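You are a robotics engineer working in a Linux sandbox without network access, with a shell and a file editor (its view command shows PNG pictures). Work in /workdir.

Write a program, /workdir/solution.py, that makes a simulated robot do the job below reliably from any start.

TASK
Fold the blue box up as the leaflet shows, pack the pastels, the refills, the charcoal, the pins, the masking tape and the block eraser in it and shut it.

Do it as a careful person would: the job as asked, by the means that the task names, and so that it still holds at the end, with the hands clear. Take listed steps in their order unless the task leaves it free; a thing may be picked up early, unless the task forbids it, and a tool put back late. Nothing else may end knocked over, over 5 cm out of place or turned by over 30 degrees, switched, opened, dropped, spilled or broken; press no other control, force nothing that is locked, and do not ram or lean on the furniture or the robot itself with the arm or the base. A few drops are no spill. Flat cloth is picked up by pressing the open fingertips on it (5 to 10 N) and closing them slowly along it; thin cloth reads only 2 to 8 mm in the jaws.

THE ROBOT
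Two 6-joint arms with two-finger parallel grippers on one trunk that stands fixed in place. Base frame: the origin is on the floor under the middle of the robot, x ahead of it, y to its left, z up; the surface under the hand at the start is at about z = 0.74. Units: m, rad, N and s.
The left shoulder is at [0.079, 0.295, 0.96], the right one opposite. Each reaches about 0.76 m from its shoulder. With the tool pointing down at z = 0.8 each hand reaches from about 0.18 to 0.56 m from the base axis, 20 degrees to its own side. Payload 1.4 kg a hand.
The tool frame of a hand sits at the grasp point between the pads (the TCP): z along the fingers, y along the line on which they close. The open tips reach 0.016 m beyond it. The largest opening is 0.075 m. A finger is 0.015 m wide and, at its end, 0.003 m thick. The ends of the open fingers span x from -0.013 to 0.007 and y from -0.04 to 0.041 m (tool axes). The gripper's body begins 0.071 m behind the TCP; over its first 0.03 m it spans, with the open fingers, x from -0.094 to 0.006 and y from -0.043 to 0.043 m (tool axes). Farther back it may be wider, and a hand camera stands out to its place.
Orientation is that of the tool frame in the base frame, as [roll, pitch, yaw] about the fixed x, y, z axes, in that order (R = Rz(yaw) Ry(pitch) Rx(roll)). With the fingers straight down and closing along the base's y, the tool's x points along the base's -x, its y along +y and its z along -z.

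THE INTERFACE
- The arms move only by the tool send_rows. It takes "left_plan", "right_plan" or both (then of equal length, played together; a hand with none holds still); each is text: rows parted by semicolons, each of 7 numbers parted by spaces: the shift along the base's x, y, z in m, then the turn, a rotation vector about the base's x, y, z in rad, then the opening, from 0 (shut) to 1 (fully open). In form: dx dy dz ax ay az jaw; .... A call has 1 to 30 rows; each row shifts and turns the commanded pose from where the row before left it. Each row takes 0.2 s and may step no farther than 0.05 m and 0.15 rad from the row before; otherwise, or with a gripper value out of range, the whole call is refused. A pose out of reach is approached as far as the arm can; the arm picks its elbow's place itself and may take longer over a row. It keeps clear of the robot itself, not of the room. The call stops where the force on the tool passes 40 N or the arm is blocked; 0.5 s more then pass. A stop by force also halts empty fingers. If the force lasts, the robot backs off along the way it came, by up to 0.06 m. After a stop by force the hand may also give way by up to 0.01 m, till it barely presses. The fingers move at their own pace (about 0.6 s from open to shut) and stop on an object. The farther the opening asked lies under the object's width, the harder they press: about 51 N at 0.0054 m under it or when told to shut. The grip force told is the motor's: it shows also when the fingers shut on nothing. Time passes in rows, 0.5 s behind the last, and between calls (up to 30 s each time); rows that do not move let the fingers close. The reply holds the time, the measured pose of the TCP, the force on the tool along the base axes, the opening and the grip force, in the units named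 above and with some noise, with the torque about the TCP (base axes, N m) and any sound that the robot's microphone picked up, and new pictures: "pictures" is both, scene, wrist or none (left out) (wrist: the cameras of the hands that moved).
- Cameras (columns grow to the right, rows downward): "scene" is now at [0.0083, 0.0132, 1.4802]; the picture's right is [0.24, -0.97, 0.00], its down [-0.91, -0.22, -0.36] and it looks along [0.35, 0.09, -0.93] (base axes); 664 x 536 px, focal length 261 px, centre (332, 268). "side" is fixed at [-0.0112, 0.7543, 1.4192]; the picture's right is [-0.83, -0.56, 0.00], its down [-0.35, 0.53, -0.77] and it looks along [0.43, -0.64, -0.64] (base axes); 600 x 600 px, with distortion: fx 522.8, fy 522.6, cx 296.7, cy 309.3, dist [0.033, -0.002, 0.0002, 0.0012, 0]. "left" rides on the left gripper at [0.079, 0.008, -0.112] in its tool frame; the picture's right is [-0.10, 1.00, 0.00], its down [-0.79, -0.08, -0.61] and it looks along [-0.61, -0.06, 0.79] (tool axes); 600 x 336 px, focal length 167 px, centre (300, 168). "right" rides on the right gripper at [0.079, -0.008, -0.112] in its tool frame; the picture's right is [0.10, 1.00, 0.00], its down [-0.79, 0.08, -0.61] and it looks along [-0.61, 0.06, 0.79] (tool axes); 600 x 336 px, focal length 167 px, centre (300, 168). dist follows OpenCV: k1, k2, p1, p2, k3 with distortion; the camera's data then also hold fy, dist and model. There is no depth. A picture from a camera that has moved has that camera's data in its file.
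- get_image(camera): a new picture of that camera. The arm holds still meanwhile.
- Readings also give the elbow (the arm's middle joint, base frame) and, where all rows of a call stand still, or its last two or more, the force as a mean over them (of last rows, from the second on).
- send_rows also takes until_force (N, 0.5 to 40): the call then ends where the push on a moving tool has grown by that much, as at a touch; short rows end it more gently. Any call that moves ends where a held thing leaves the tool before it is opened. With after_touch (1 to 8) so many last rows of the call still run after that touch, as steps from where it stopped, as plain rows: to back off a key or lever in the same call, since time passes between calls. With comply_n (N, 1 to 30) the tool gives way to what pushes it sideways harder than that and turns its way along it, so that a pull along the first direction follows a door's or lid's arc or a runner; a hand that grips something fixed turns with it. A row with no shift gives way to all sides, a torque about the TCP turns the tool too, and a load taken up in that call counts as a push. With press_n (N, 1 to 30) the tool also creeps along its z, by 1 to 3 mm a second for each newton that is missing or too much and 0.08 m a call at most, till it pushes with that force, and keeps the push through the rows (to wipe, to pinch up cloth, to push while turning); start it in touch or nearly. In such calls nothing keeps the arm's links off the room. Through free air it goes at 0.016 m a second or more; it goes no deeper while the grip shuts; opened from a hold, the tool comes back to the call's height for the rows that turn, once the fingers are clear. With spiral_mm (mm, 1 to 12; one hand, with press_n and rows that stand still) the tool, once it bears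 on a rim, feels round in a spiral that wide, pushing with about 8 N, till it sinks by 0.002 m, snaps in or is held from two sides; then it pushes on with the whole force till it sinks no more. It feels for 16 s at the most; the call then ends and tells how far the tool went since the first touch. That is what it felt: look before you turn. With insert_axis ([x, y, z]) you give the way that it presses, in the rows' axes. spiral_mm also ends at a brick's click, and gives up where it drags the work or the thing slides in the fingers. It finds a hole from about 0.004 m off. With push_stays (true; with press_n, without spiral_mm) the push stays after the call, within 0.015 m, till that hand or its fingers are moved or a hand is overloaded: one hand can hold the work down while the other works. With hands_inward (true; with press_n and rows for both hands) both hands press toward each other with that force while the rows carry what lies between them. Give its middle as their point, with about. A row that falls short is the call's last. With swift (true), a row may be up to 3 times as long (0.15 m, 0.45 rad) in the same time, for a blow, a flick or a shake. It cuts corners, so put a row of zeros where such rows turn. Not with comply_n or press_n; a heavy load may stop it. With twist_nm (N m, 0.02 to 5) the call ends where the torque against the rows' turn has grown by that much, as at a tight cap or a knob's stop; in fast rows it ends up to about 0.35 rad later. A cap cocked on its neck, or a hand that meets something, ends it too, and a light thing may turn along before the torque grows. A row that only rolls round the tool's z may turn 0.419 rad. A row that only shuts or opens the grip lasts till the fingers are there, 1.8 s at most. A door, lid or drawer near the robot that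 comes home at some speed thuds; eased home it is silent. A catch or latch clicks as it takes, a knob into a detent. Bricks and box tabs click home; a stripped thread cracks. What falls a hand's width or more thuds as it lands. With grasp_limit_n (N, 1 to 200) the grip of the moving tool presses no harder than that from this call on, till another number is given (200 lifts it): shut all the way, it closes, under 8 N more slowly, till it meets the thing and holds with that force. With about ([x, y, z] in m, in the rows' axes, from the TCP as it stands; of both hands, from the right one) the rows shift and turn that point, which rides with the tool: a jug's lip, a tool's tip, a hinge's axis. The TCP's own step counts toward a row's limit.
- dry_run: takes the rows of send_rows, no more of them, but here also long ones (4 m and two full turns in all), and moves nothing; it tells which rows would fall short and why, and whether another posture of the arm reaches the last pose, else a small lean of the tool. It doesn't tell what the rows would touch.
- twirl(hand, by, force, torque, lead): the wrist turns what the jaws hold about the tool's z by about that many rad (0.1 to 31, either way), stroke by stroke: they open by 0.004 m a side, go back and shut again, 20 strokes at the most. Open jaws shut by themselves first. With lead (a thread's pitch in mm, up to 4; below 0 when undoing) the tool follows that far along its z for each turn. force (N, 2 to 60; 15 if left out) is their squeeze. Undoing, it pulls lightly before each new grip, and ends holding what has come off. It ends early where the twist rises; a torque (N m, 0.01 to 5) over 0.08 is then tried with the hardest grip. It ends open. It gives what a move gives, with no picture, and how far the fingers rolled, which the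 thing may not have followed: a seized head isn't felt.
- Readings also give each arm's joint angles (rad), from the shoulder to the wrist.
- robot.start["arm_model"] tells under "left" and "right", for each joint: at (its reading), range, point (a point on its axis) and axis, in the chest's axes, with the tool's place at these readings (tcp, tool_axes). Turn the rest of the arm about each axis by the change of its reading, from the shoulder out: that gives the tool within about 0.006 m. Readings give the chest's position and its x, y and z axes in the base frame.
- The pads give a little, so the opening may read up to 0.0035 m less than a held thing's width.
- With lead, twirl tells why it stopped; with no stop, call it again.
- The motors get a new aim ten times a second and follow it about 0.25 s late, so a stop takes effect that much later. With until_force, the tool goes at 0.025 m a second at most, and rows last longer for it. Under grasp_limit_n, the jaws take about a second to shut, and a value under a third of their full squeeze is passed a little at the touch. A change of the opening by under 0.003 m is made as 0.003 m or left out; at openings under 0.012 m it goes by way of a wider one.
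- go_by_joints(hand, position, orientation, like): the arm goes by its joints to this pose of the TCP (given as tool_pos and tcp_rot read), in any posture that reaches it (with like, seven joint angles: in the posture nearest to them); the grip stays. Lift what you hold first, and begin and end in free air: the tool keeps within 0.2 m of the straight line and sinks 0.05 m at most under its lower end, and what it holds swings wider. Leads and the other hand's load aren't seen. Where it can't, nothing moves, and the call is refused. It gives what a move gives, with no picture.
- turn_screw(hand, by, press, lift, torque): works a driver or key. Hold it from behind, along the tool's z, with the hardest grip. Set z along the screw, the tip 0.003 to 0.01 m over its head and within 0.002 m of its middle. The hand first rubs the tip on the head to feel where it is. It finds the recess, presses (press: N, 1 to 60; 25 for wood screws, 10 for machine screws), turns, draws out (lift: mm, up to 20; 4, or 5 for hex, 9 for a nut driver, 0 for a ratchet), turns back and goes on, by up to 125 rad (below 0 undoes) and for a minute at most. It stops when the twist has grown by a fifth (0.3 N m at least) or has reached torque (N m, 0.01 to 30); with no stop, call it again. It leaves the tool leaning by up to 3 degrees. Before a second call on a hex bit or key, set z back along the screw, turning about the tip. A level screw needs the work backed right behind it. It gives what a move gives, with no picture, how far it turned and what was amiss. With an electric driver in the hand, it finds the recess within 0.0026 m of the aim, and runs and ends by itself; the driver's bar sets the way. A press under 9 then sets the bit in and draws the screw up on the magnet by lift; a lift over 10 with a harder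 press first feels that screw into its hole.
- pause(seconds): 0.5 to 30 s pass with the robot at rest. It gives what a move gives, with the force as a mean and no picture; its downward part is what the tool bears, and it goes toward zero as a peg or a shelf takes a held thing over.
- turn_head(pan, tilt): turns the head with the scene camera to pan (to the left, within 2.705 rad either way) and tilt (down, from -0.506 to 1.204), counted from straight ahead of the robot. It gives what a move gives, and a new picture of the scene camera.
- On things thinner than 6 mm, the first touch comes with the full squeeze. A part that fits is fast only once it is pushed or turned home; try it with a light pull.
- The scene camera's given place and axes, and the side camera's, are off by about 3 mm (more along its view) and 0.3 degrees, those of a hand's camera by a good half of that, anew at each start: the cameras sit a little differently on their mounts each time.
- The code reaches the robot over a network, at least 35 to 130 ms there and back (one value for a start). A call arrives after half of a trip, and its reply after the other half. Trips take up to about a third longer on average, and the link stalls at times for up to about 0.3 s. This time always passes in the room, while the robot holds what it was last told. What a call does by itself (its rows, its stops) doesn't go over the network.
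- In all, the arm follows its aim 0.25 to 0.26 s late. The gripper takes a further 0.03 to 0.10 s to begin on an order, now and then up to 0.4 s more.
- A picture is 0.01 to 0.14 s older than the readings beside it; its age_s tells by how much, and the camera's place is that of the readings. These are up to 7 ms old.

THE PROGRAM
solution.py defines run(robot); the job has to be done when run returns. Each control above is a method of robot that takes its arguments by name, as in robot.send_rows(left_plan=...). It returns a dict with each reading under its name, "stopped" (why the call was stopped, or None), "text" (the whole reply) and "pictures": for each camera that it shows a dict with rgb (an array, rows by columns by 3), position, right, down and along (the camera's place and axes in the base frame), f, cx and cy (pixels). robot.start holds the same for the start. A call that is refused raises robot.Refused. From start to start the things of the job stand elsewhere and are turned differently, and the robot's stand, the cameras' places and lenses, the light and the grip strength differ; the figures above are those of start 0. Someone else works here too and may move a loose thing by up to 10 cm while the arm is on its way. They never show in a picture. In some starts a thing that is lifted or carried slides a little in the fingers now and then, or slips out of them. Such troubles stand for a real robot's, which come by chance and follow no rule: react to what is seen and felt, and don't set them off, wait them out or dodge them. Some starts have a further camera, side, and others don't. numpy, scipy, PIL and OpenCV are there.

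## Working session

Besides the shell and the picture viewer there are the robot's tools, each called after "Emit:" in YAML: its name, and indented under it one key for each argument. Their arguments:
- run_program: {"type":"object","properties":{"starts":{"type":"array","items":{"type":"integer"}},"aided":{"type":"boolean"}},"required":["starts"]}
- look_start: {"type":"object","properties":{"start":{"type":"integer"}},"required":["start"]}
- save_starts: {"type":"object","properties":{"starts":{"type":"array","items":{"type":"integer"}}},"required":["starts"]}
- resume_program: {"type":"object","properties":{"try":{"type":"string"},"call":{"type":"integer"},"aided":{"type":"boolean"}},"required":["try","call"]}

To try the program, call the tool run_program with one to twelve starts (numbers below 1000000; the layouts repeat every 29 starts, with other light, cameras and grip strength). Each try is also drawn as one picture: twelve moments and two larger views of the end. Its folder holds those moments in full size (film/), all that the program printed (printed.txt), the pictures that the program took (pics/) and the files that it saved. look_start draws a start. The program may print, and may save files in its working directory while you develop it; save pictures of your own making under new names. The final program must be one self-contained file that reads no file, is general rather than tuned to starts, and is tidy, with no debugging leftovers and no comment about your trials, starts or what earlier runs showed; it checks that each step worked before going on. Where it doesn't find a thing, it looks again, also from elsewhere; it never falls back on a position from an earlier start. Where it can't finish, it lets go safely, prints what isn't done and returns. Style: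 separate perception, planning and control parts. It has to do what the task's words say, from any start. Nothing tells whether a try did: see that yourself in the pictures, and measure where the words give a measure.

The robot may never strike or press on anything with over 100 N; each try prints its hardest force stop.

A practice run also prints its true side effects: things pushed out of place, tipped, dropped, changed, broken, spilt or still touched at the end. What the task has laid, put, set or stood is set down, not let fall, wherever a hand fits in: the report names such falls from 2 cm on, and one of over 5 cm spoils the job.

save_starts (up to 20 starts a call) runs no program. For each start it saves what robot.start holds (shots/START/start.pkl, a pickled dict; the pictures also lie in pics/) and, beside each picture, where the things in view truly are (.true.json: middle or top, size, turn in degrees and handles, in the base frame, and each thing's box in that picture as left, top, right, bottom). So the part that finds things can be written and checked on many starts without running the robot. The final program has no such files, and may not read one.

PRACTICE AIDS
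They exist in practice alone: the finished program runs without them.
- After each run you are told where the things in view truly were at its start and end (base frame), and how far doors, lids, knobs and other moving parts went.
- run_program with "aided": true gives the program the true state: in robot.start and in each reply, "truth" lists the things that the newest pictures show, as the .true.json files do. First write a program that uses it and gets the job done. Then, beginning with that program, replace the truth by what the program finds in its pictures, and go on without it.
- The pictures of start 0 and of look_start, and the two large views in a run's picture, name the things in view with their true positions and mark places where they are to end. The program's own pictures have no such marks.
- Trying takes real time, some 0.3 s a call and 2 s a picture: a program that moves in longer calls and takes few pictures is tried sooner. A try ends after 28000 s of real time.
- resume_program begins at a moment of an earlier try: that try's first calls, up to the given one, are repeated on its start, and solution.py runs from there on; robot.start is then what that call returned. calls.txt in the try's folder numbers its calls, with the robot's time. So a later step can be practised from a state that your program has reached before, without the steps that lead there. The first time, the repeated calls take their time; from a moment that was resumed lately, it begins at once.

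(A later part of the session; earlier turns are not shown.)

```bash
cd /workdir; cat dev/base.py dev/vis.py dev/est.py
```

```text
import numpy as np, cv2, pickle, time
from scipy.spatial.transform import Rotation as Rot
from scipy.optimize import least_squares
np.set_printoptions(precision=4, suppress=True, linewidth=200)
D=np.pi/180
def rv(v): return Rot.from_rotvec(v).as_matrix()
def Rx(a): return rv([a,0,0])
def Ry(a): return rv([0,a,0])
def Rz(a): return rv([0,0,a])
def logR(R): return Rot.from_matrix(R).as_rotvec()
def rpy(a): return Rot.from_euler('xyz',a).as_matrix()
DOWN=np.diag([-1.,1,-1])
def unit(v): v=np.asarray(v,float); return v/np.linalg.norm(v)
JI=[0,1,3,4,5,6]
class Kin:
    def __init__(s,m,chest,axes):
        A=np.array(axes).T; c=np.array(chest)
        s.at=np.array(m['at'])[JI]; s.rng=np.array(m['range'])[JI]
        s.pt=np.array(m['point'])[JI]@A.T+c; ax=np.array(m['axis'])[JI]@A.T
        s.ax=ax/np.linalg.norm(ax,axis=1)[:,None]
        s.p=A@np.array(m['tcp'])+c; s.R=Rot.from_matrix(A@np.array(m['tool_axes']).T).as_matrix()
    def fk(s,q,full=False):
        R=np.eye(3); t=np.zeros(3); P=[];A=[]
        for i in range(6):
            P.append(R@s.pt[i]+t); A.append(R@s.ax[i])
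            Ri=cv2.Rodrigues(s.ax[i]*(q[i]-s.at[i]))[0]
            t=R@(s.pt[i]-Ri@s.pt[i])+t; R=R@Ri
        p=R@s.p+t
        return (p,R@s.R,np.array(P),np.array(A)) if full else (p,R@s.R)
    def jac(s,q):
        p,R,P,A=s.fk(q,True)
        return p,R,np.vstack([np.cross(A,p-P).T,A.T])
    def ik(s,p,R,q0=None,n=60):
        q=np.array(s.at if q0 is None else q0,float)
        for i in range(n):
            pp,RR,J=s.jac(q)
            e=np.r_[p-pp,0.2*cv2.Rodrigues(R@RR.T)[0].ravel()]; J[3:]*=0.2
            if np.linalg.norm(e)<2e-5: break
            d=np.linalg.solve(J.T@J+2e-5*np.eye(6),J.T@e)
            q=np.clip(q+d*min(1,0.4/max(abs(d).max(),1e-9)),s.rng[:,0],s.rng[:,1])
        return q,np.linalg.norm(e)
TABLE=0.740
CARD=0.0028
def _sym(half): return half+[(-u,v) for u,v in half[::-1]]
def _panels():
    P={'base':(None,None,None,_sym([(96.4,-74.1),(96.4,74.1)])),
       'front':('base',(0,-74.1),(-1,0),_sym([(97.8,-121.2),(97.8,-74.1)])),
       'top':('front',(0,-121.2),(-1,0),_sym([(93.6,-127.9),(93.6,-121.2)])),
       'inner':('top',(0,-127.9),(-1,0),_sym([(36,-172.6),(37.5,-175.4),(68.5,-175.4),(70,-172.6),(90.5,-172.6),(93.6,-127.9)])),
       'back':('base',(0,74.1),(1,0),_sym([(96.4,74.1),(96.4,122)])),
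       'lid':('back',(0,121.2),(1,0),_sym([(92.5,121.2),(92.5,259.2)])),
       'flap':('lid',(0,259.2),(1,0),_sym([(87,259.2),(75,297.5)]))}
    for n,s in(('near',-1),('far',1)):
        m=lambda pts:[(s*u,v) for u,v in pts][::s]
        P[n]=('base',(s*96.4,0),(0,-s),m([(96.4,-71.5),(143.4,-71.5),(143.4,71.5),(96.4,71.5)]))
        P[n+'_fear']=(n,(0,-70.8),(-1,0),m([(99.6,-130),(131,-130),(141.5,-110.5),(141.5,-70.8),(99.6,-70.8)]))
        P[n+'_bear']=(n,(0,70.5),(1,0),m([(99.6,70.5),(141.5,70.5),(141.5,105),(131,125),(99.6,125)]))
        P[n+'_wing']=('lid',(s*92,0),(0,-s),m([(92,127),(98.5,128),(105,132),(112,139),(121,151.5),(131,169),(131,237),(92,252)]))
    return P
PANELS=_panels()
NAMES=[n for n in PANELS if n!='base']
def T(R=np.eye(3),p=(0,0,0)):
    M=np.eye(4); M[:3,:3]=R; M[:3,3]=p; return M
def app(M,P): return np.asarray(P)@M[:3,:3].T+M[:3,3]
def inv(M): return T(M[:3,:3].T,-M[:3,:3].T@M[:3,3])
def rod(v): return cv2.Rodrigues(np.asarray(v,float))[0]
def frames(ang):
    F={'base':np.eye(4)}
    for n in NAMES:
        par,h,a,_=PANELS[n]; h=np.array([h[0]/1e3,h[1]/1e3,CARD/2]); R=rod(np.array([a[0],a[1],0.])*ang.get(n,0)*D)
        F[n]=F[par]@T(R,h-R@h)
    return F
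def boxT(x,y,yaw): return T(Rz(yaw),(x,y,TABLE))
def camT(c): 
    R=np.array([c['right'],c['down'],c['along']],float).T
    U,_,Vt=np.linalg.svd(R); return T(U@Vt,c['position'])
def pix(c,Q):
    z=np.maximum(Q[...,2],1e-3); x=Q[...,0]/z; y=Q[...,1]/z
    if 'dist' in c:
        k1,k2,p1,p2,k3=c['dist']; r2=np.minimum(x*x+y*y,2); s=1+k1*r2+k2*r2*r2
        x,y=x*s+2*p1*x*y+p2*(r2+2*x*x),y*s+p1*(r2+2*y*y)+2*p2*x*y
    return np.stack([c['f']*x+c['cx']-.5,c.get('fy',c['f'])*y+c['cy']-.5],-1)
def _samples():
    S={}
    for n,(_,_,_,poly) in PANELS.items():
        poly=np.array(poly,float)/1e3; pts=[];dirs=[]
        for a,b in zip(poly,np.roll(poly,-1,0)):
            L=np.linalg.norm(b-a); k=int(L/0.004)
            for t in (np.arange(k)+.5)/max(k,1):
                for z in(0,CARD): pts.append([*(a+t*(b-a)),z]); dirs.append([*(b-a)/L,0])
        S[n]=(np.array(pts),np.array(dirs))
    return S
SAMPLES=_samples()
def clipz(Q,z0=0.01):
    out=[]
    for a,b in zip(Q,np.roll(Q,-1,0)):
        if a[2]>=z0: out.append(a)
        if (a[2]>=z0)!=(b[2]>=z0): out.append(a+(b-a)*(z0-a[2])/(b[2]-a[2]))
    return np.array(out)
def silhouette(c,M,F,sc=3):
    H,W=c['rgb'].shape[:2]; m=np.zeros((H*sc,W*sc),np.uint8)
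    for n,(_,_,_,poly) in PANELS.items():
        P=np.array(poly)/1e3; A=app(M@F[n],np.c_[P,0*P[:,0]]); B=app(M@F[n],np.c_[P,0*P[:,0]+CARD])
        faces=[A,B]+[np.array([A[i-1],A[i],B[i],B[i-1]]) for i in range(len(P))]
        for Q in faces:
            if Q[:,2].min()<0.01: Q=clipz(Q)
            if len(Q)>2: cv2.fillPoly(m,[np.round(((pix(c,Q)+.5)*sc-.5)*16).astype(np.int32)],255,shift=4)
    return m
def look(m,p,sc=3):
    q=np.round((p+.5)*sc-.5).astype(int)
    return m[np.clip(q[...,1],0,m.shape[0]-1),np.clip(q[...,0],0,m.shape[1]-1)]>0
def outline(c,M,F):
    """silhouette samples: panel index, local point, pixel, outward normal"""
    H,W=c['rgb'].shape[:2]; m=silhouette(c,M,F); out=[]
    for i,n in enumerate(PANELS):
        P,Dn=SAMPLES[n]; Q=app(M@F[n],P); p=pix(c,Q); t=pix(c,app(M@F[n],P+Dn*1e-3))-p
        t/=np.linalg.norm(t,axis=1)[:,None]+1e-9; nr=np.c_[t[:,1],-t[:,0]]
        nr[look(m,p+nr*1.5)]*=-1
        ok=(Q[:,2]>0.03)&(p[:,0]>4)&(p[:,0]<W-5)&(p[:,1]>4)&(p[:,1]<H-5)
        ok&=~look(m,p+nr*0.6)&~look(m,p+nr*2)&~look(m,p+nr*3.5)&look(m,p-nr*1.5)&look(m,p-nr*3)
        pr=p.reshape(-1,2,2); d=((pr[:,0]-pr[:,1])*nr[0::2]).sum(1)
        both=ok[0::2]&ok[1::2]; ok[0::2]&=~(both&(d<0)); ok[1::2]&=~(both&(d>=0))
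        out.append(np.c_[np.full(ok.sum(),i),P[ok],p[ok],nr[ok]])
    o=np.vstack(out); return o[:,0].astype(int),o[:,1:4],o[:,4:6],o[:,6:8]
def maps(c):
    if '_maps' not in c:
        f=c['rgb'].astype(np.float32); s=cv2.GaussianBlur(f,(0,0),0.8)
        c['_maps']=((s[...,2]-s[...,0])/(s.sum(2)+25),cv2.GaussianBlur(f[...,0]*.6+f[...,1]*.4,(0,0),0.5))
    return c['_maps']
def edges(c,p,nr,reach):
    blue,lum=maps(c); ts=np.arange(-reach-4,reach+4.01,0.5); g=(p[:,None]+ts[None,:,None]*nr[:,None]).astype(np.float32)
    b=cv2.remap(blue,g[...,0],g[...,1],cv2.INTER_LINEAR,borderMode=cv2.BORDER_REPLICATE); l=cv2.remap(lum,g[...,0],g[...,1],cv2.INTER_LINEAR,borderMode=cv2.BORDER_REPLICATE)
    k=np.arange(8,len(ts)-8); bi=(b[:,k-5]+b[:,k-7])/2; bo=(b[:,k+5]+b[:,k+7])/2; li=(l[:,k-4]+l[:,k-6])/2; lo=(l[:,k+4]+l[:,k+6])/2
    gr=(l[:,k+1]-l[:,k-1])/(lo+10)
    good=(bi>0.13)&(bo<0.11)&(bi-bo>0.09)&(lo>1.25*li)
    sc=np.where(good,gr*np.exp(-0.5*(ts[k]/(reach*0.9))**2),0); j=sc.argmax(1); r=np.arange(len(p)); ok=sc[r,j]>0.04; j=k[j]
    w=j[:,None]+np.arange(-3,4); gg=np.maximum(l[r[:,None],w+1]-l[r[:,None],w-1],0)**2
    return (gg*ts[w]).sum(1)/(gg.sum(1)+1e-9),ok
def fit_cam(c,M,ang={},reaches=(25,15,8,4,2.5),prior=(0.02,0.1)):
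    """M: box frame -> camera frame"""
    F=frames(ang); FF=np.array([F[n] for n in PANELS]); x=np.zeros(6); c0=np.array([0,0,0.13])
    def MM(x): R=rod(x[3:]); return T(R,c0-R@c0+x[:3])@M
    for re in reaches:
        i,P,p,nr=outline(c,MM(x),F)
        if len(p)<10: return MM(x),0,9,None
        d,ok=edges(c,p,nr,re); Pb=np.einsum('nij,nj->ni',FF[i,:3,:3],P)+FF[i,:3,3]
        Pb,tg,nr=Pb[ok],(p+d[:,None]*nr)[ok],nr[ok]
        res=lambda x:np.r_[((pix(c,app(MM(x),Pb))-tg)*nr).sum(1),x[:3]/prior[0],x[3:]/prior[1]]
        s=least_squares(res,x,loss='cauchy',f_scale=max(re/5,0.5),x_scale=[.01]*3+[.05]*3,max_nfev=15); x=s.x
    r=s.fun[:-6]; cov=np.linalg.inv(s.jac.T@s.jac+1e-9*np.eye(6))
    return MM(x),int((abs(r)<1).sum()),float(np.sqrt(np.mean(np.minimum(r*r,1)))) if len(r) else 9,cov
def draw(c,M,ang={},sc=2,extra=()):
    im=cv2.resize((255*(c['rgb'][...,::-1]/255.)**0.7).astype(np.uint8),None,fx=sc,fy=sc,interpolation=cv2.INTER_CUBIC); F=frames(ang)
    for n,(_,_,_,poly) in PANELS.items():
        P=np.array(poly)/1e3; Q=clipz(app(M@F[n],np.c_[P,0*P[:,0]+CARD]))
        if len(Q)>2: cv2.polylines(im,[np.round(((pix(c,Q)+.5)*sc-.5)*16).astype(np.int32)],True,(0,255,255),1,cv2.LINE_AA,4)
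    for Q in extra:
        for q in pix(c,np.atleast_2d(Q)): cv2.circle(im,tuple(int(a) for a in (q+.5)*sc),2,(0,0,255),-1)
    return im
HANDS=('left','right')
def sk(v): return np.array([[0,-v[2],v[1]],[v[2],0,-v[0]],[-v[1],v[0],0]])
def tw(R,o,p):
    M=np.zeros((6,6)); M[:3,:3]=M[3:,3:]=R; M[:3,3:]=-sk(p-o)@R; return M
def twistT(z,o): R=rod(z[3:]); return T(R,o+z[:3]-R@o)
MASS=np.array([1.47,0.98,0.47,0.4,0.7])
class Cal:
    """Gaussian belief on how hands and cameras deviate from their readings."""
    SD=np.r_[[7,7,7,35,25,45],[1.2]*12,[0.6]*6,[2]*6,[6,6,2.5],[8,11,8],[1.0]*3,[2.5]*3]*1e-3
    MU=np.r_[[0]*18,[0,.5,.2,.2,.1,0],[0,.8,0,2.8,2.5,0],[0,0,0],[0,-15,0],[0]*6]*1e-3
    NH=len(SD)
    def __init__(s,kin):
        s.kin=kin; n=s.NH
        s.sl={'left':slice(0,n),'right':slice(n,2*n),'scene':slice(2*n,2*n+6),'side':slice(2*n+6,2*n+12)}
        cam=[.003,.003,.005,.005,.005,.005]
        s.mu=np.r_[s.MU,s.MU,np.zeros(12)]; s.P=np.diag(np.r_[s.SD,s.SD,cam,cam]**2)
    def feats(s,h,q,camera=False):
        p,R,P,A=s.kin[h].fk(q,True); J=np.vstack([np.cross(A,p-P).T,A.T])
        com=np.array([(P[1]+P[2])/2,(P[2]+P[3])/2,P[3],P[5],p+R@[-0.044,0,-0.09]])
        g=np.array([0]+[np.cross(MASS[j-1:]@(com[j-1:]-P[j]),[0,0,-9.81])@A[j] for j in range(1,6)])
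        mount=tw(R,p+R@[0.079,0,-0.112],p)*camera
        return np.c_[J,J*np.sin(2*q),J*np.cos(2*q),J*g,J*np.tanh(g/0.1),np.eye(6)[:,:3],tw(np.eye(3),P[0],p)[:,3:],mount],J
    def true(s,h,q):
        p,R=s.kin[h].fk(q); z=s.feats(h,q)[0]@s.mu[s.sl[h]]
        return T(rod(z[3:])@R,p+z[:3])
    def joints(s,h,W,q):
        for _ in range(3):
            z=s.feats(h,q)[0]@s.mu[s.sl[h]]; q0=q
            q,e=s.kin[h].ik(W[:3,3]-z[:3],rod(-z[3:])@W[:3,:3],q)
            if abs(q-q0).max()<0.02: break
        return q,e
    def view(s,name,c,q=None,loose=1):
        Phi=np.zeros((6,len(s.mu)))
        if name in HANDS:
            Phi[:,s.sl[name]],J=s.feats(name,q,True); o=s.kin[name].fk(q)[0]
            N=(J@J.T*0.0016**2+np.diag([1e-4]*3+[1.2e-3]*3)**2)*loose**2
        else: Phi[:,s.sl[name]]=np.eye(6); o=np.array(c['position']); N=np.eye(6)*1e-9
        return dict(name=name,c=c,Phi=Phi,N=N,o=o,C0=camT(c),C=twistT(Phi@s.mu,o)@camT(c))
    def prior(s,views):
        Phi=np.vstack([v['Phi'] for v in views]); S=Phi@s.P@Phi.T
        for k,v in enumerate(views): S[6*k:6*k+6,6*k:6*k+6]+=v['N']
        return Phi,Phi@s.mu,S
    def update(s,views,z,Sz):
        Phi,m,S=s.prior(views); G=s.P@Phi.T@np.linalg.inv(S)
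        s.mu=s.mu+G@(z-m); s.P=s.P-G@(S-Sz)@G.T
PAN=list(PANELS)
def _anc(n): return [] if n=='base' else [n]+_anc(PANELS[n][0])
ANC=np.array([[m in _anc(n) for m in NAMES] for n in PAN])
class Box:
    def __init__(s,x,y,yaw): s.B=boxT(x,y,yaw); s.ang={n:0. for n in NAMES}
    def yaw(s): return np.arctan2(s.B[1,0],s.B[0,0])
    def text(s): return 'box %.1f %.1f %.1f '%(s.B[0,3]*1e3,s.B[1,3]*1e3,s.yaw()/D)+' '.join('%s=%.0f'%kv for kv in s.ang.items() if abs(kv[1])>=1)
def fit_box(cal,views,box,move=0.01,free={},reaches=(12,6,3,2),learn=True,tilt=1e-4):
    Phi,m,S=cal.prior(views); nz=len(m); n=nz+6+len(NAMES)
    sd=np.r_[move,move,tilt*0.1+1e-4,tilt,tilt,move*6,[free.get(k,0.3)*D for k in NAMES]]
    H0=np.zeros((n,n)); H0[:nz,:nz]=np.linalg.inv(S); H0[nz:,nz:]=np.diag(sd**-2)
    x0=np.r_[m,np.zeros(6),[box.ang[k]*D for k in NAMES]]; x=x0.copy(); B0=boxT(*box.B[:2,3],box.yaw())
    def state(x):
        B=twistT(x[nz:nz+6],B0[:3,3])@B0; ang=dict(zip(NAMES,x[nz+6:]/D)); F=frames(ang)
        return B,ang,F,[twistT(x[6*k:6*k+6],v['o'])@v['C0'] for k,v in enumerate(views)]
    for re in reaches:
        B,ang,F,Cs=state(x); M=[]
        for v,C in zip(views,Cs):
            r=re if v['name'] in HANDS else max(re*0.5,2)
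            i,P,p,nr=outline(v['c'],inv(C)@B,F)
            d,ok=edges(v['c'],p,nr,r) if len(p) else (np.zeros(0),np.zeros(0,bool))
            M.append((i[ok],P[ok],(p+d[:,None]*nr)[ok],nr[ok],max(r/5,0.5))); v['all']=len(p)
        for it in range(5):
            B,ang,F,Cs=state(x); FF=np.array([B@F[k] for k in PAN]); H=H0.copy(); gr=H0@(x0-x)
            hp=np.array([app(B@F[k],[PANELS[k][1][0]/1e3,PANELS[k][1][1]/1e3,CARD/2]) for k in NAMES])
            ha=np.array([(B@F[k])[:3,:3]@[*PANELS[k][2],0] for k in NAMES])
            for k,(v,C,(i,P,tg,nr,fs)) in enumerate(zip(views,Cs,M)):
                X=np.einsum('nij,nj->ni',FF[i,:3,:3],P)+FF[i,:3,3]; Q=app(inv(C),X)
                r=((tg-pix(v['c'],Q))*nr).sum(1); f=v['c']['f']/Q[:,2]
                G=np.c_[nr*f[:,None],-f*(nr*Q[:,:2]).sum(1)/Q[:,2]]@C[:3,:3].T
                J=np.zeros((len(r),n)); J[:,6*k:6*k+6]=-np.c_[G,np.cross(X-v['o']-x[6*k:6*k+3],G)]
                J[:,nz:nz+6]=np.c_[G,np.cross(X-B[:3,3],G)]
                J[:,nz+6:]=np.einsum('nkj,nj->nk',np.cross(ha,X[:,None]-hp),G)*ANC[i]
                w=1/(1+(r/fs)**2)/0.45**2; H+=J.T@(J*w[:,None]); gr+=J.T@(w*r)
                v['n']=int((abs(r)<0.8).sum()); v['m']=len(r); v['C']=C
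            x=x+np.linalg.solve(H,gr)
    box.B,box.ang,_,Cs=state(x); cov=np.linalg.inv(H); box.sd=dict(zip(NAMES,np.sqrt(np.diag(cov))[nz+6:]/D))
    for v,C in zip(views,Cs): v['C']=C
    if learn: cal.update(views,x[:nz],cov[:nz,:nz])
    return x
def topview(c,C,xs,ys,z):
    X,Y=np.meshgrid(xs,ys,indexing='ij'); Q=app(inv(C),np.stack([X,Y,0*X+z],-1)); return pix(c,Q).astype(np.float32)
def find_blank(v):
    res=0.004; xs=np.arange(-0.1,1.0,res); ys=np.arange(-0.8,0.8,res); g=topview(v['c'],v['C'],xs,ys,TABLE)
    b=(cv2.remap(maps(v['c'])[0],g[...,0],g[...,1],cv2.INTER_LINEAR)>0.13).astype(np.float32); best=(-9,); r=90
    for yaw in np.arange(-90,91,3)*D:
        t=np.zeros((2*r+1,2*r+1),np.uint8)
        for _,_,_,poly in PANELS.values():
            P=(np.array(poly)/1e3@Rz(yaw)[:2,:2].T)/res+r; cv2.fillPoly(t,[np.round(P[:,::-1]*16).astype(np.int32)],1,shift=4)
        t=(2.*t-cv2.dilate(t,np.ones((9,9),np.uint8))).astype(np.float32)
        sc=cv2.matchTemplate(b,t,cv2.TM_CCORR)/(t>0).sum(); i,j=np.unravel_index(sc.argmax(),sc.shape)
        if sc[i,j]>best[0]: best=(sc[i,j],xs[i+r],ys[j+r],yaw)
    return best
```

```bash
cd /workdir; cat dev/rig.py dev/plan.py
```

```text
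import re
PLAY=np.array([1.2,4.8,3.3,14,11.5,10.5])*1e-3
KP=np.array([200,350,250,19,10.5,9.])
TIP=np.array([-0.0015,0,0.0165])
class Stop(Exception): pass
class W:
    """waypoint: pose, jaw (0..1), force (base axes) that the tool point `at` exerts"""
    def __init__(s,G=None,jaw=None,F=(0,0,0),at=TIP): s.G=G; s.jaw=jaw; s.F=np.array(F,float); s.at=np.array(at)
    M=np.zeros(3)
    def wrench(s,G): return np.r_[s.F,np.cross(G[:3,:3]@s.at,s.F)+s.M]
    def but(s,d=(0,0,0),jaw=None,F=None): return W(T(p=np.array(d)/1e3)@s.G,s.jaw if jaw is None else jaw,s.F if F is None else F,s.at)
def way(x): return x if isinstance(x,W) else W(*x) if isinstance(x,tuple) else W(x)
class Arm:
    def __init__(s,kin,h,r):
        s.kin=kin; s.h=h; s.read(r); s.bias=np.zeros(6); s.jaw=min(1,s.gap/0.075); s.rebase()
    def rebase(s): s.qd=s.q.copy(); s.qc=s.q.copy(); s.qm=s.q.copy(); s.qf=s.q.copy(); s.goal=None; s.load=np.zeros(6)
    def read(s,r):
        h=s.h; s.q=s.kin.ik(np.array(r[h+'_tool_pos']),rpy(r[h+'_tcp_rot']),np.array(r[h+'_joint angles'])[JI])[0]
        s.gap=r[h+'_finger_gap']; s.F=np.array(r[h+'_ft_force']); s.Tq=np.array(r[h+'_wrist_torque']); s.grip=r[h+'_grip_force']
    def row(s,qd,jaw,load=np.zeros(6)):
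        d=qd-s.qm; s.qf=np.where(abs(d)>3e-4,qd+s.bias+PLAY*np.clip(d/0.0015,-1,1),s.qf)
        qc=np.clip(s.qf+(s.kin.jac(qd)[2].T@load/KP if load.any() else 0),s.kin.rng[:,0]+0.002,s.kin.rng[:,1]-0.002)
        p0,R0=s.kin.fk(s.qc); p1,R1=s.kin.fk(qc)
        s.qc=qc; s.qd=qd; s.qm=np.clip(s.qm,s.qf-s.bias-PLAY,s.qf-s.bias+PLAY); s.jaw=jaw; s.load=load
        return np.r_[p1-p0,logR(R1@R0.T),jaw]
def lerp(A,B,t): return T(rod(logR(B[:3,:3]@A[:3,:3].T)*t)@A[:3,:3],A[:3,3]+(B[:3,3]-A[:3,3])*t)
class Rig:
    def __init__(s,robot):
        s.r=robot; st=robot.start; s.log=[]; s.n=0; s.t=0; s.kp=[]
        s.kin={h:Kin(st['arm_model'][h],st['chest position'],st['chest axes']) for h in HANDS}
        s.arm={h:Arm(s.kin[h],h,st) for h in HANDS}; s.cal=Cal(s.kin); s.box=None
    def pose(s,h): return s.cal.true(h,s.arm[h].q)
    def aim(s,h): a=s.arm[h]; return s.cal.true(h,a.qd) if a.goal is None else a.goal
    def took(s,r):
        s.n+=1; s.t=r.get('time_s',s.t)
        if 'left_tool_pos' in r:
            for a in s.arm.values(): a.read(r)
        for k,v in r.items():
            if 'sound' in k or 'heard' in k: print('   SOUND',s.n,k,v)
        return r
    def go(s,left=None,right=None,step=0.035,ang=0.11,hold=0,free=(),again=0,**kw):
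        P={h:[way(x) for x in (w if isinstance(w,list) else [w])] for h,w in(('left',left),('right',right)) if w is not None}
        rows={h:[] for h in P}; idx=[]
        for i in range(max(len(w) for w in P.values())):
            seg={}; k=1
            for h,ws in P.items():
                w=ws[min(i,len(ws)-1)]; A=s.aim(h); G=A if w.G is None else w.G; a=s.arm[h]; seg[h]=(A,G,a.jaw,a.jaw if w.jaw is None else w.jaw,a.load,w.wrench(G))
                k=max(k,int(np.ceil(max(np.linalg.norm(G[:3,3]-A[:3,3])/step,np.linalg.norm(logR(G[:3,:3]@A[:3,:3].T))/ang,np.linalg.norm(w.F-a.load[:3])/8)-1e-6)))
            idx+=[i]*k
            for h,(A,G,j0,j1,l0,l1) in seg.items():
                a=s.arm[h]; a.goal=G
                for t in np.arange(1,k+1)/k:
                    q,e=s.cal.joints(h,lerp(A,G,t),a.qd)
                    if e>1e-3: raise RuntimeError('IK short %s %.4f %s'%(h,e,q))
                    rows[h].append(a.row(q,j0+(j1-j0)*t,l0+(l1-l0)*t))
        try: return s.send(rows,hold,free,**kw)
        except Stop as e:
            if 'left the tool' not in str(e) or again>3: raise
            i=idx[min(s.row,len(idx)-1)]; return s.go(**{h:w[min(i,len(w)-1):] for h,w in P.items()},step=step,ang=ang,hold=hold,free=free,again=again+1,**kw)
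    def send(s,rows,hold=0,free=(),**kw):
        for h in rows: rows[h]+=[np.r_[np.zeros(6),s.arm[h].jaw]]*hold
        R2={h:[] for h in rows}
        for rr in zip(*rows.values()):
            k=int(np.ceil(max(max(np.linalg.norm(r[:3])/0.0495,np.linalg.norm(r[3:6])/0.149,1e-3) for r in rr)))
            for h,r in zip(rows,rr): R2[h]+=[np.r_[r[:6]/k,r[6]]]*k
        for a in range(0,len(next(iter(R2.values()))),30):
            r=s.took(s.r.send_rows(**{h+'_plan':'; '.join(' '.join('%.5f'%x for x in row) for row in rr[a:a+30]) for h,rr in R2.items()},**kw))
            short=[v for k,v in r.items() if 'out of reach' in k]
            if r['stopped'] or short:
                print('   STOP',s.n,(r['stopped'] or '')[:90],short)
                for h in rows: s.arm[h].rebase()
                m=re.search(r'row (\d+)',r['stopped'] or ''); s.row=a+(int(m.group(1))-1 if m else 0)
                raise Stop(r['stopped'] or short)
        for h in rows:
            a=s.arm[h]; s.kp.append(np.r_[a.qc-a.q,a.kin.jac(a.q)[2].T@np.r_[a.F,a.Tq]])
            if free is True or h in free: a=s.arm[h]; a.bias+=0.7*(a.qm-a.q); a.qm=a.q.copy()
        return True
    def swing(s,left=None,right=None,step=0.09):
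        """joint-space move through free air"""
        W={h:(way(w).G,s.arm[h].jaw if way(w).jaw is None else way(w).jaw) for h,w in(('left',left),('right',right)) if w is not None}; Q={}
        for h,(G,j) in W.items():
            Q[h],e=s.cal.joints(h,G,s.kin[h].seed(G)); s.arm[h].goal=G
            if e>1e-3: raise RuntimeError('IK short swing %s %.4f %s'%(h,e,Q[h]))
        k=max(1,int(np.ceil(max(abs(Q[h]-s.arm[h].qd).max() for h in W)/step))); rows={}
        for h in W: a=s.arm[h]; q0=a.qd.copy(); rows[h]=[a.row(q0+(Q[h]-q0)*t,W[h][1]) for t in np.arange(1,k+1)/k]
        return s.send(rows,2)
    def err(s,h): A=s.aim(h); P=s.pose(h); return app(P,TIP)-app(A,TIP)
    def settle(s,*hs,tol=0.0012,n=3):
        for h in hs: a=s.arm[h]; a.bias+=0.7*(a.qm-a.q); a.qm=a.q.copy()
        for _ in range(n):
            bad=[h for h in hs if np.linalg.norm(s.err(h))>tol]
            if not bad: break
            s.go(**{h:s.aim(h) for h in bad},hold=1,free=True)
    def shoot(s,cams,loose=1):
        out=[]
        for n in cams:
            r=s.took(s.r.get_image(camera=n)); s.truth={t['name']:t for t in r.get('truth',[])}
            out.append(s.cal.view(n,r['pictures'][n],s.arm[n].q if n in HANDS else None,loose))
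        return out
    def see(s,cams,tag='',loose=1,**kw):
        V=s.shoot(cams,loose); pre=(s.box.B.copy(),dict(s.box.ang),s.cal.mu.copy(),s.cal.P.copy()); fit_box(s.cal,V,s.box,**kw)
        tag!='cal' and print('#%d'%s.n,tag,s.box.text(),' '.join('%s%d/%d'%(v['name'][0],v['n'],v['all']) for v in V))
        s.log.append(dict(n=s.n,tag=tag,V=[{k:(x if k!='c' else {a:b for a,b in x.items() if a[0]!='_'}) for k,x in v.items()} for v in V],pre=pre,B=s.box.B,ang=dict(s.box.ang),truth=s.truth,q={h:s.arm[h].q for h in HANDS},gap={h:s.arm[h].gap for h in HANDS}))
        return V
    def snap(s,cams,tag=''):
        V=s.shoot(cams); print('#%d'%s.n,tag,'TRUTH',' '.join('%s=%.0f'%(k[9:],t['now']) for k,t in s.truth.items() if 'now' in t and abs(t['now'])>0.7),s.truth.get('blue box',{}).get('centre'),s.truth.get('blue box',{}).get('yaw'),s.truth.get('blue box',{}).get('tilt'))
        s.log.append(dict(n=s.n,tag=tag,V=V,B=s.box.B,ang=dict(s.box.ang),truth=s.truth,q={h:s.arm[h].q for h in HANDS},gap={h:s.arm[h].gap for h in HANDS}))
    def show(s,tag,*hs):
        for h in hs or HANDS:
            a=s.arm[h]; Bi=inv(s.box.B); print('#%d'%s.n,tag,h[0],'tip',np.round(app(Bi@s.pose(h),TIP)*1e3,1),'err',np.round(Bi[:3,:3]@s.err(h)*1e3,1),'F',np.round(Bi[:3,:3]@a.F,1),'gap %.1f grip %.0f'%(a.gap*1e3,a.grip))
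    def mark(s,name):
        r,l=s.r,s.log; s.r=None; s.log=[]; pickle.dump(dumpable(s),open('state_%s.pkl'%name,'wb')); s.r,s.log=r,l; print('MARK',name,'call',s.n,'t %.0f'%s.t)
    def save(s): pickle.dump(s.log,open('log.pkl','wb'))
def dumpable(o):
    if type(o).__name__ in('Rig','Arm','Kin','Cal','Box','W'): return ('@',type(o).__name__,dumpable(o.__dict__))
    if isinstance(o,dict): return {k:dumpable(v) for k,v in o.items()}
    if isinstance(o,list): return [dumpable(v) for v in o]
    return o
def revive(o):
    if isinstance(o,tuple) and len(o)==3 and isinstance(o[0],str) and o[0]=='@':
        x=object.__new__(globals()[o[1]]); x.__dict__.update(revive(o[2])); return x
    if isinstance(o,dict): return {k:revive(v) for k,v in o.items()}
    if isinstance(o,list): return [revive(v) for v in o]
    return o
def resume(robot,path):
    g=revive(pickle.load(open(path,'rb'))); g.r=robot; return g
def _seed(s,G):
    w=app(G,[-0.044,0,-0.167])-s.pt[0]; az=np.arctan2(w[1],w[0]); a0=np.arctan2(*(s.pt[3]-s.pt[0])[1::-1])
    return np.array([s.at[0]+(az-a0)*s.ax[0][2],0.7,1.5,0.6,1.57,0.])
Kin.seed=_seed
SGN={'left':1,'right':-1}
def hand(p,yaw=0,tilt=0,roll=0,spin=0,at=TIP):
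    """fingers lean by tilt toward heading yaw; at = tool point put on p (mm)"""
    R=Rz(yaw*D)@Ry(-tilt*D)@Rx(roll*D)@Rz(spin*D)@DOWN; return T(R,np.array(p)/1e3-R@at)
PARK={h:T(DOWN,[0.25,0.45*SGN[h],1.0]) for h in HANDS}
def begin(robot):
    g=Rig(robot)
    g.swing(**{h:(PARK[h],1) for h in HANDS}); g.took(robot.turn_head(pan=0,tilt=1.1))
    v=g.shoot(['scene'])[0]; sc,x,y,yaw=find_blank(v); g.box=Box(x,y,yaw); g.see(['scene'],'blank %.2f'%sc)
    for k,(u,v,z,tilt,spin) in enumerate([(-20,110,120,15,0),(-60,90,80,30,40),(10,120,70,20,-35)]):
        G={}
        for h in HANDS:
            p=app(g.box.B,np.array([u,40+v*SGN[h]*1.2,z])/1e3); az=np.arctan2(p[1]-0.3*SGN[h],p[0]-0.06)/D
            G[h]=hand(p*1e3,az,tilt,0,-spin*SGN[h])
        g.swing(**G); g.see(['left','right'],'cal',move=1e-4,reaches=(25,15,8,4,2) if k==0 else (8,4,2))
    return g
SEEN={}
def dbg(g,tag,hs,cams=('side',),pt=None):
    V=g.shoot(cams); Bi=inv(g.box.B); tr=g.truth; o='#%d %s'%(g.n,tag)
    for h in hs:
        a=g.arm[h]; P=Bi@g.pose(h); o+=' |%s '%h[0]+' '.join('%.0f,%.0f,%.1f'%tuple(app(P,[-.0015,s*a.gap/2,.0165])*1e3) for s in((1,-1) if a.gap>0.002 else (0,)))+' F%.0f,%.0f,%.0f'%tuple(Bi[:3,:3]@a.F)+' g%.1f/%.0f'%(a.gap*1e3,a.grip)
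    b=tr.get('blue box')
    if b: o+=' |box %.0f,%.0f,%.0f y%.0f t%.0f'%(*np.array(b['centre'])*1e3,b['yaw'],b.get('tilt',0))
    print(o,' '.join('%s=%.0f'%(k[9:].replace(' ','_'),t['now']) for k,t in tr.items() if 'now' in t and abs(t['now']-SEEN.get(k,0))>0.9)); SEEN.update({k:t['now'] for k,t in tr.items() if 'now' in t and abs(t['now']-SEEN.get(k,0))>0.9})
    g.log.append(dict(n=g.n,tag=tag,V=V,B=g.box.B,ang=dict(g.box.ang),truth=tr,q={h:g.arm[h].q for h in HANDS},gap={h:g.arm[h].gap for h in HANDS}))
def pt(g,p,yaw=0,tilt=0,roll=0,jaw=0,F=(0,0,0),at=TIP,B=None):
    B=g.box.B if B is None else B
    return W(B@hand(p,yaw,tilt,roll,at=np.array(at)),jaw,B[:3,:3]@np.array(F,float),at)
def where(g,h,at=TIP): return app(inv(g.box.B)@g.pose(h),at)*1e3
def azim(g,h,p,B=None):
    B=g.box.B if B is None else B; x=app(B,np.array(p)/1e3)
    return (np.arctan2(x[1]-0.3*SGN[h],x[0]-0.06)-np.arctan2(B[1,0],B[0,0]))/D
CO=np.array([0.006,0,0.0165])
def drag(g,B2):
    for it in range(3):
        B=g.box.B; d=inv(B2)@B
        if np.linalg.norm(d[:2,3])<0.006 and abs(d[1,0])<0.025: break
        spots={'left':[-50,225],'right':[-50,-100]}
        P=lambda B,z,F:{h:pt(g,spots[h]+[z],azim(g,h,spots[h]+[0],B),10,0,0.2,F(h),CO,B) for h in HANDS}; Z=lambda h:(0,0,0)
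        pull=lambda h:np.r_[3.5*unit(app(inv(B)@B2,np.r_[spots[h],0]/1e3)-np.r_[spots[h],0]/1e3)[:2],-6]
        (g.go if it else g.swing)(**P(B,25,Z)); g.go(**P(B,8,Z),hold=1); g.settle(*HANDS,n=1); g.go(**P(B,2.8,lambda h:(0,0,-6)),step=0.004)
        g.go(**{h:[P(lerp(B,B2,t),2.8,pull)[h] for t in(0.02,0.5,1)]+[P(B2,2.8,lambda h:(0,0,-6))[h],P(B2,15,Z)[h]] for h in HANDS},step=0.012)
        g.go(**P(B2,70,Z),hold=1); g.box.B=B2; g.see(['scene'],'cal',move=0.02,reaches=(30,16,8,4),learn=False); g.see(['left','right'],'drag',move=0.005,reaches=(8,4,2))
def tru(g,name): return g.truth.get('blue box '+name,{}).get('now',-99) if hasattr(g,'truth') else 99
OTHER={'left':'right','right':'left'}
BALLS=np.array([[-7,-23,-5,13],[1,6,2,6],[-4,7,-51,8],[-5,15,-26,14],[-76,50,-66,4],[-76,-50,-66,4],[-5,40,-68,10],[-6,-44,-60,11],[-63,4,-93,26],[-40,-7,-135,32],[80,6,-119,9],[29,-5,-121,8],[-52,5,-184,36]],float)
LINKS=np.array([[0,0,1,0,0,0],[0,0,0,1,0,0],[0,0,.33,.67,0,0],[0,0,.67,.33,0,0],[0,0,0,0,1,0],[0,0,0,.5,.5,0]]); RADII=np.r_[BALLS[:,3],53,50,39,44,47,50]
def grid(x,y,z): return np.array(np.meshgrid(x,y,z),float).reshape(3,-1).T
BODY=np.r_[grid(np.linspace(-94,6,6),np.linspace(-43,43,5),[-71,-101]),grid([30,60,80,98],[-22,0,22],[-100,-135]),grid([-79,-44,-9],[-35,0,35],[-130,-165])]
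def fingers(jaw): return np.array([[x,s*(37.5*jaw+y),16.5-t] for t in(8,20,32,44,58,72) for x in(-9-0.45*t,-1.5,6) for y in(0,3+0.28*t) for s in(1,-1)])
def balls_at(kin,q,jaw):
    p,R,P,_=kin.fk(q,True); L=BALLS[:,:3].copy(); L[:4,1]+=37.5*jaw*np.array([1,-1,1,-1])
    return np.r_[L@R.T+p*1e3,LINKS@P*1e3]
def apart(A,Bs): return (np.linalg.norm(A[:,None]-np.asarray(Bs)[:,None],axis=-1)-RADII-RADII[:,None]).min()
def off_body(C): return (np.linalg.norm(np.maximum(np.c_[C[:,0]-170,C[:,2]-868],0),axis=1)-RADII).min()
def slack(kin,q): m=np.minimum(q-kin.rng[:,0],kin.rng[:,1]-q); return min(m.min(),q[2]-0.55)
def reach(g,h,G):
    k=g.kin[h]; q,e=k.ik(G[:3,3],G[:3,:3],k.seed(G),40)
    return q if e<5e-4 and slack(k,q)>0.04 else None
def slabs(states):
    S=[]
    for a in states:
        F=frames(a)
        for n,(_,_,_,poly) in PANELS.items():
            if F[n][2,2]<0.98 or F[n][2,3]>0.004 or n=="flap": M=inv(F[n]); S.append((M[:3,:3],M[:3,3]*1e3,np.r_[np.min(poly,0),0],np.r_[np.max(poly,0),2.8]))
    return [np.array(x) for x in zip(*S)]
def off_card(P,S,r=0):
    R,t,lo,hi=S; Q=np.einsum('nij,pj->npi',R,P)+t[:,None]
    return (np.linalg.norm(np.maximum(lo[:,None]-Q,Q-hi[:,None]).clip(0),axis=2)-r).min()
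def holder(g,h,work,states,spots,F=20,jaw=0.2):
    """best pose for hand h pressing on one of the spots while the other hand runs through work"""
    o=OTHER[h]; Q=[reach(g,o,w.G) for w in work]
    if any(q is None for q in Q): return -99,None
    Bs=[balls_at(g.kin[o],q,w.jaw) for q,w in zip(Q,work)]; S=slabs(states); best=(-99,None); own=min(off_body(b) for b in Bs); Bi=inv(g.box.B); pts=np.r_[BODY,fingers(0.2)]
    for rank,p in enumerate(spots):
        az=azim(g,h,[*p,0][:3])
        for yaw in az+np.arange(-75,76,25):
            for tilt in(0,12,22,32,42):
                w=pt(g,[*p,2.8][:3],yaw,tilt,0,jaw,(0,0,-F),CO); q=reach(g,h,w.G)
                if q is None or reach(g,h,w.but((0,0,65)).G) is None: continue
                A=balls_at(g.kin[h],q,0.2); sc=min(apart(A,Bs),own+8,off_body(A)+8,30)-0.05*tilt-0.02*abs(yaw-az)-0.5*rank
                if sc>best[0]:
                    P=app(Bi@w.G,pts/1e3)*1e3; sc+=2*min(0,min(off_card(P,S),off_card(app(Bi,A[8:]/1e3)*1e3,S,RADII[8:]))-8)
                    if sc>best[0]: best=(sc,w,p,round(yaw),tilt)
    return best
def transit(g,h,w):
    """joint move to w, by way of the parking pose when the other arm is in the way"""
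    o=OTHER[h]; B=[balls_at(g.kin[o],g.arm[o].qd,g.arm[o].jaw)]; q0=g.arm[h].qd; q1=reach(g,h,w.G)
    if q1 is None or min(apart(balls_at(g.kin[h],q0+(q1-q0)*t,1),B) for t in np.linspace(0.15,0.85,7))<12: g.swing(**{h:(PARK[h],w.jaw)})
    g.swing(**{h:w}); g.settle(h,n=1,tol=0.003)
def grab(g,h,w):
    g.swing(**{h:w.but((0,0,65),F=(0,0,0))}); g.go(**{h:w.but((0,0,7),F=(0,0,0))},hold=1); g.settle(h,n=1); g.go(**{h:w},step=0.004); g.held=[h,w]
def away(g,hs=HANDS):
    g.swing(**{h:(PARK[h],1) for h in hs})
def arrange(g,work,states,spots,F=20,hands=HANDS):
    """choose the working hand and put the other one down; work(h) gives the working poses"""
    sc,w,*info,h=max(((*holder(g,OTHER[h],work(h),states,spots,F),h) for h in hands if work(h)),key=lambda x:x[0])
    print('  arrange',h,'%.0f'%sc,info)
    release(g); grab(g,OTHER[h],w); return h
def release(g):
    if getattr(g,'held',None): away(g,[OTHER[g.held[0]]]); unhold(g,g.held[0],65); away(g,[g.held[0]]); g.held=None
    else: away(g)
```

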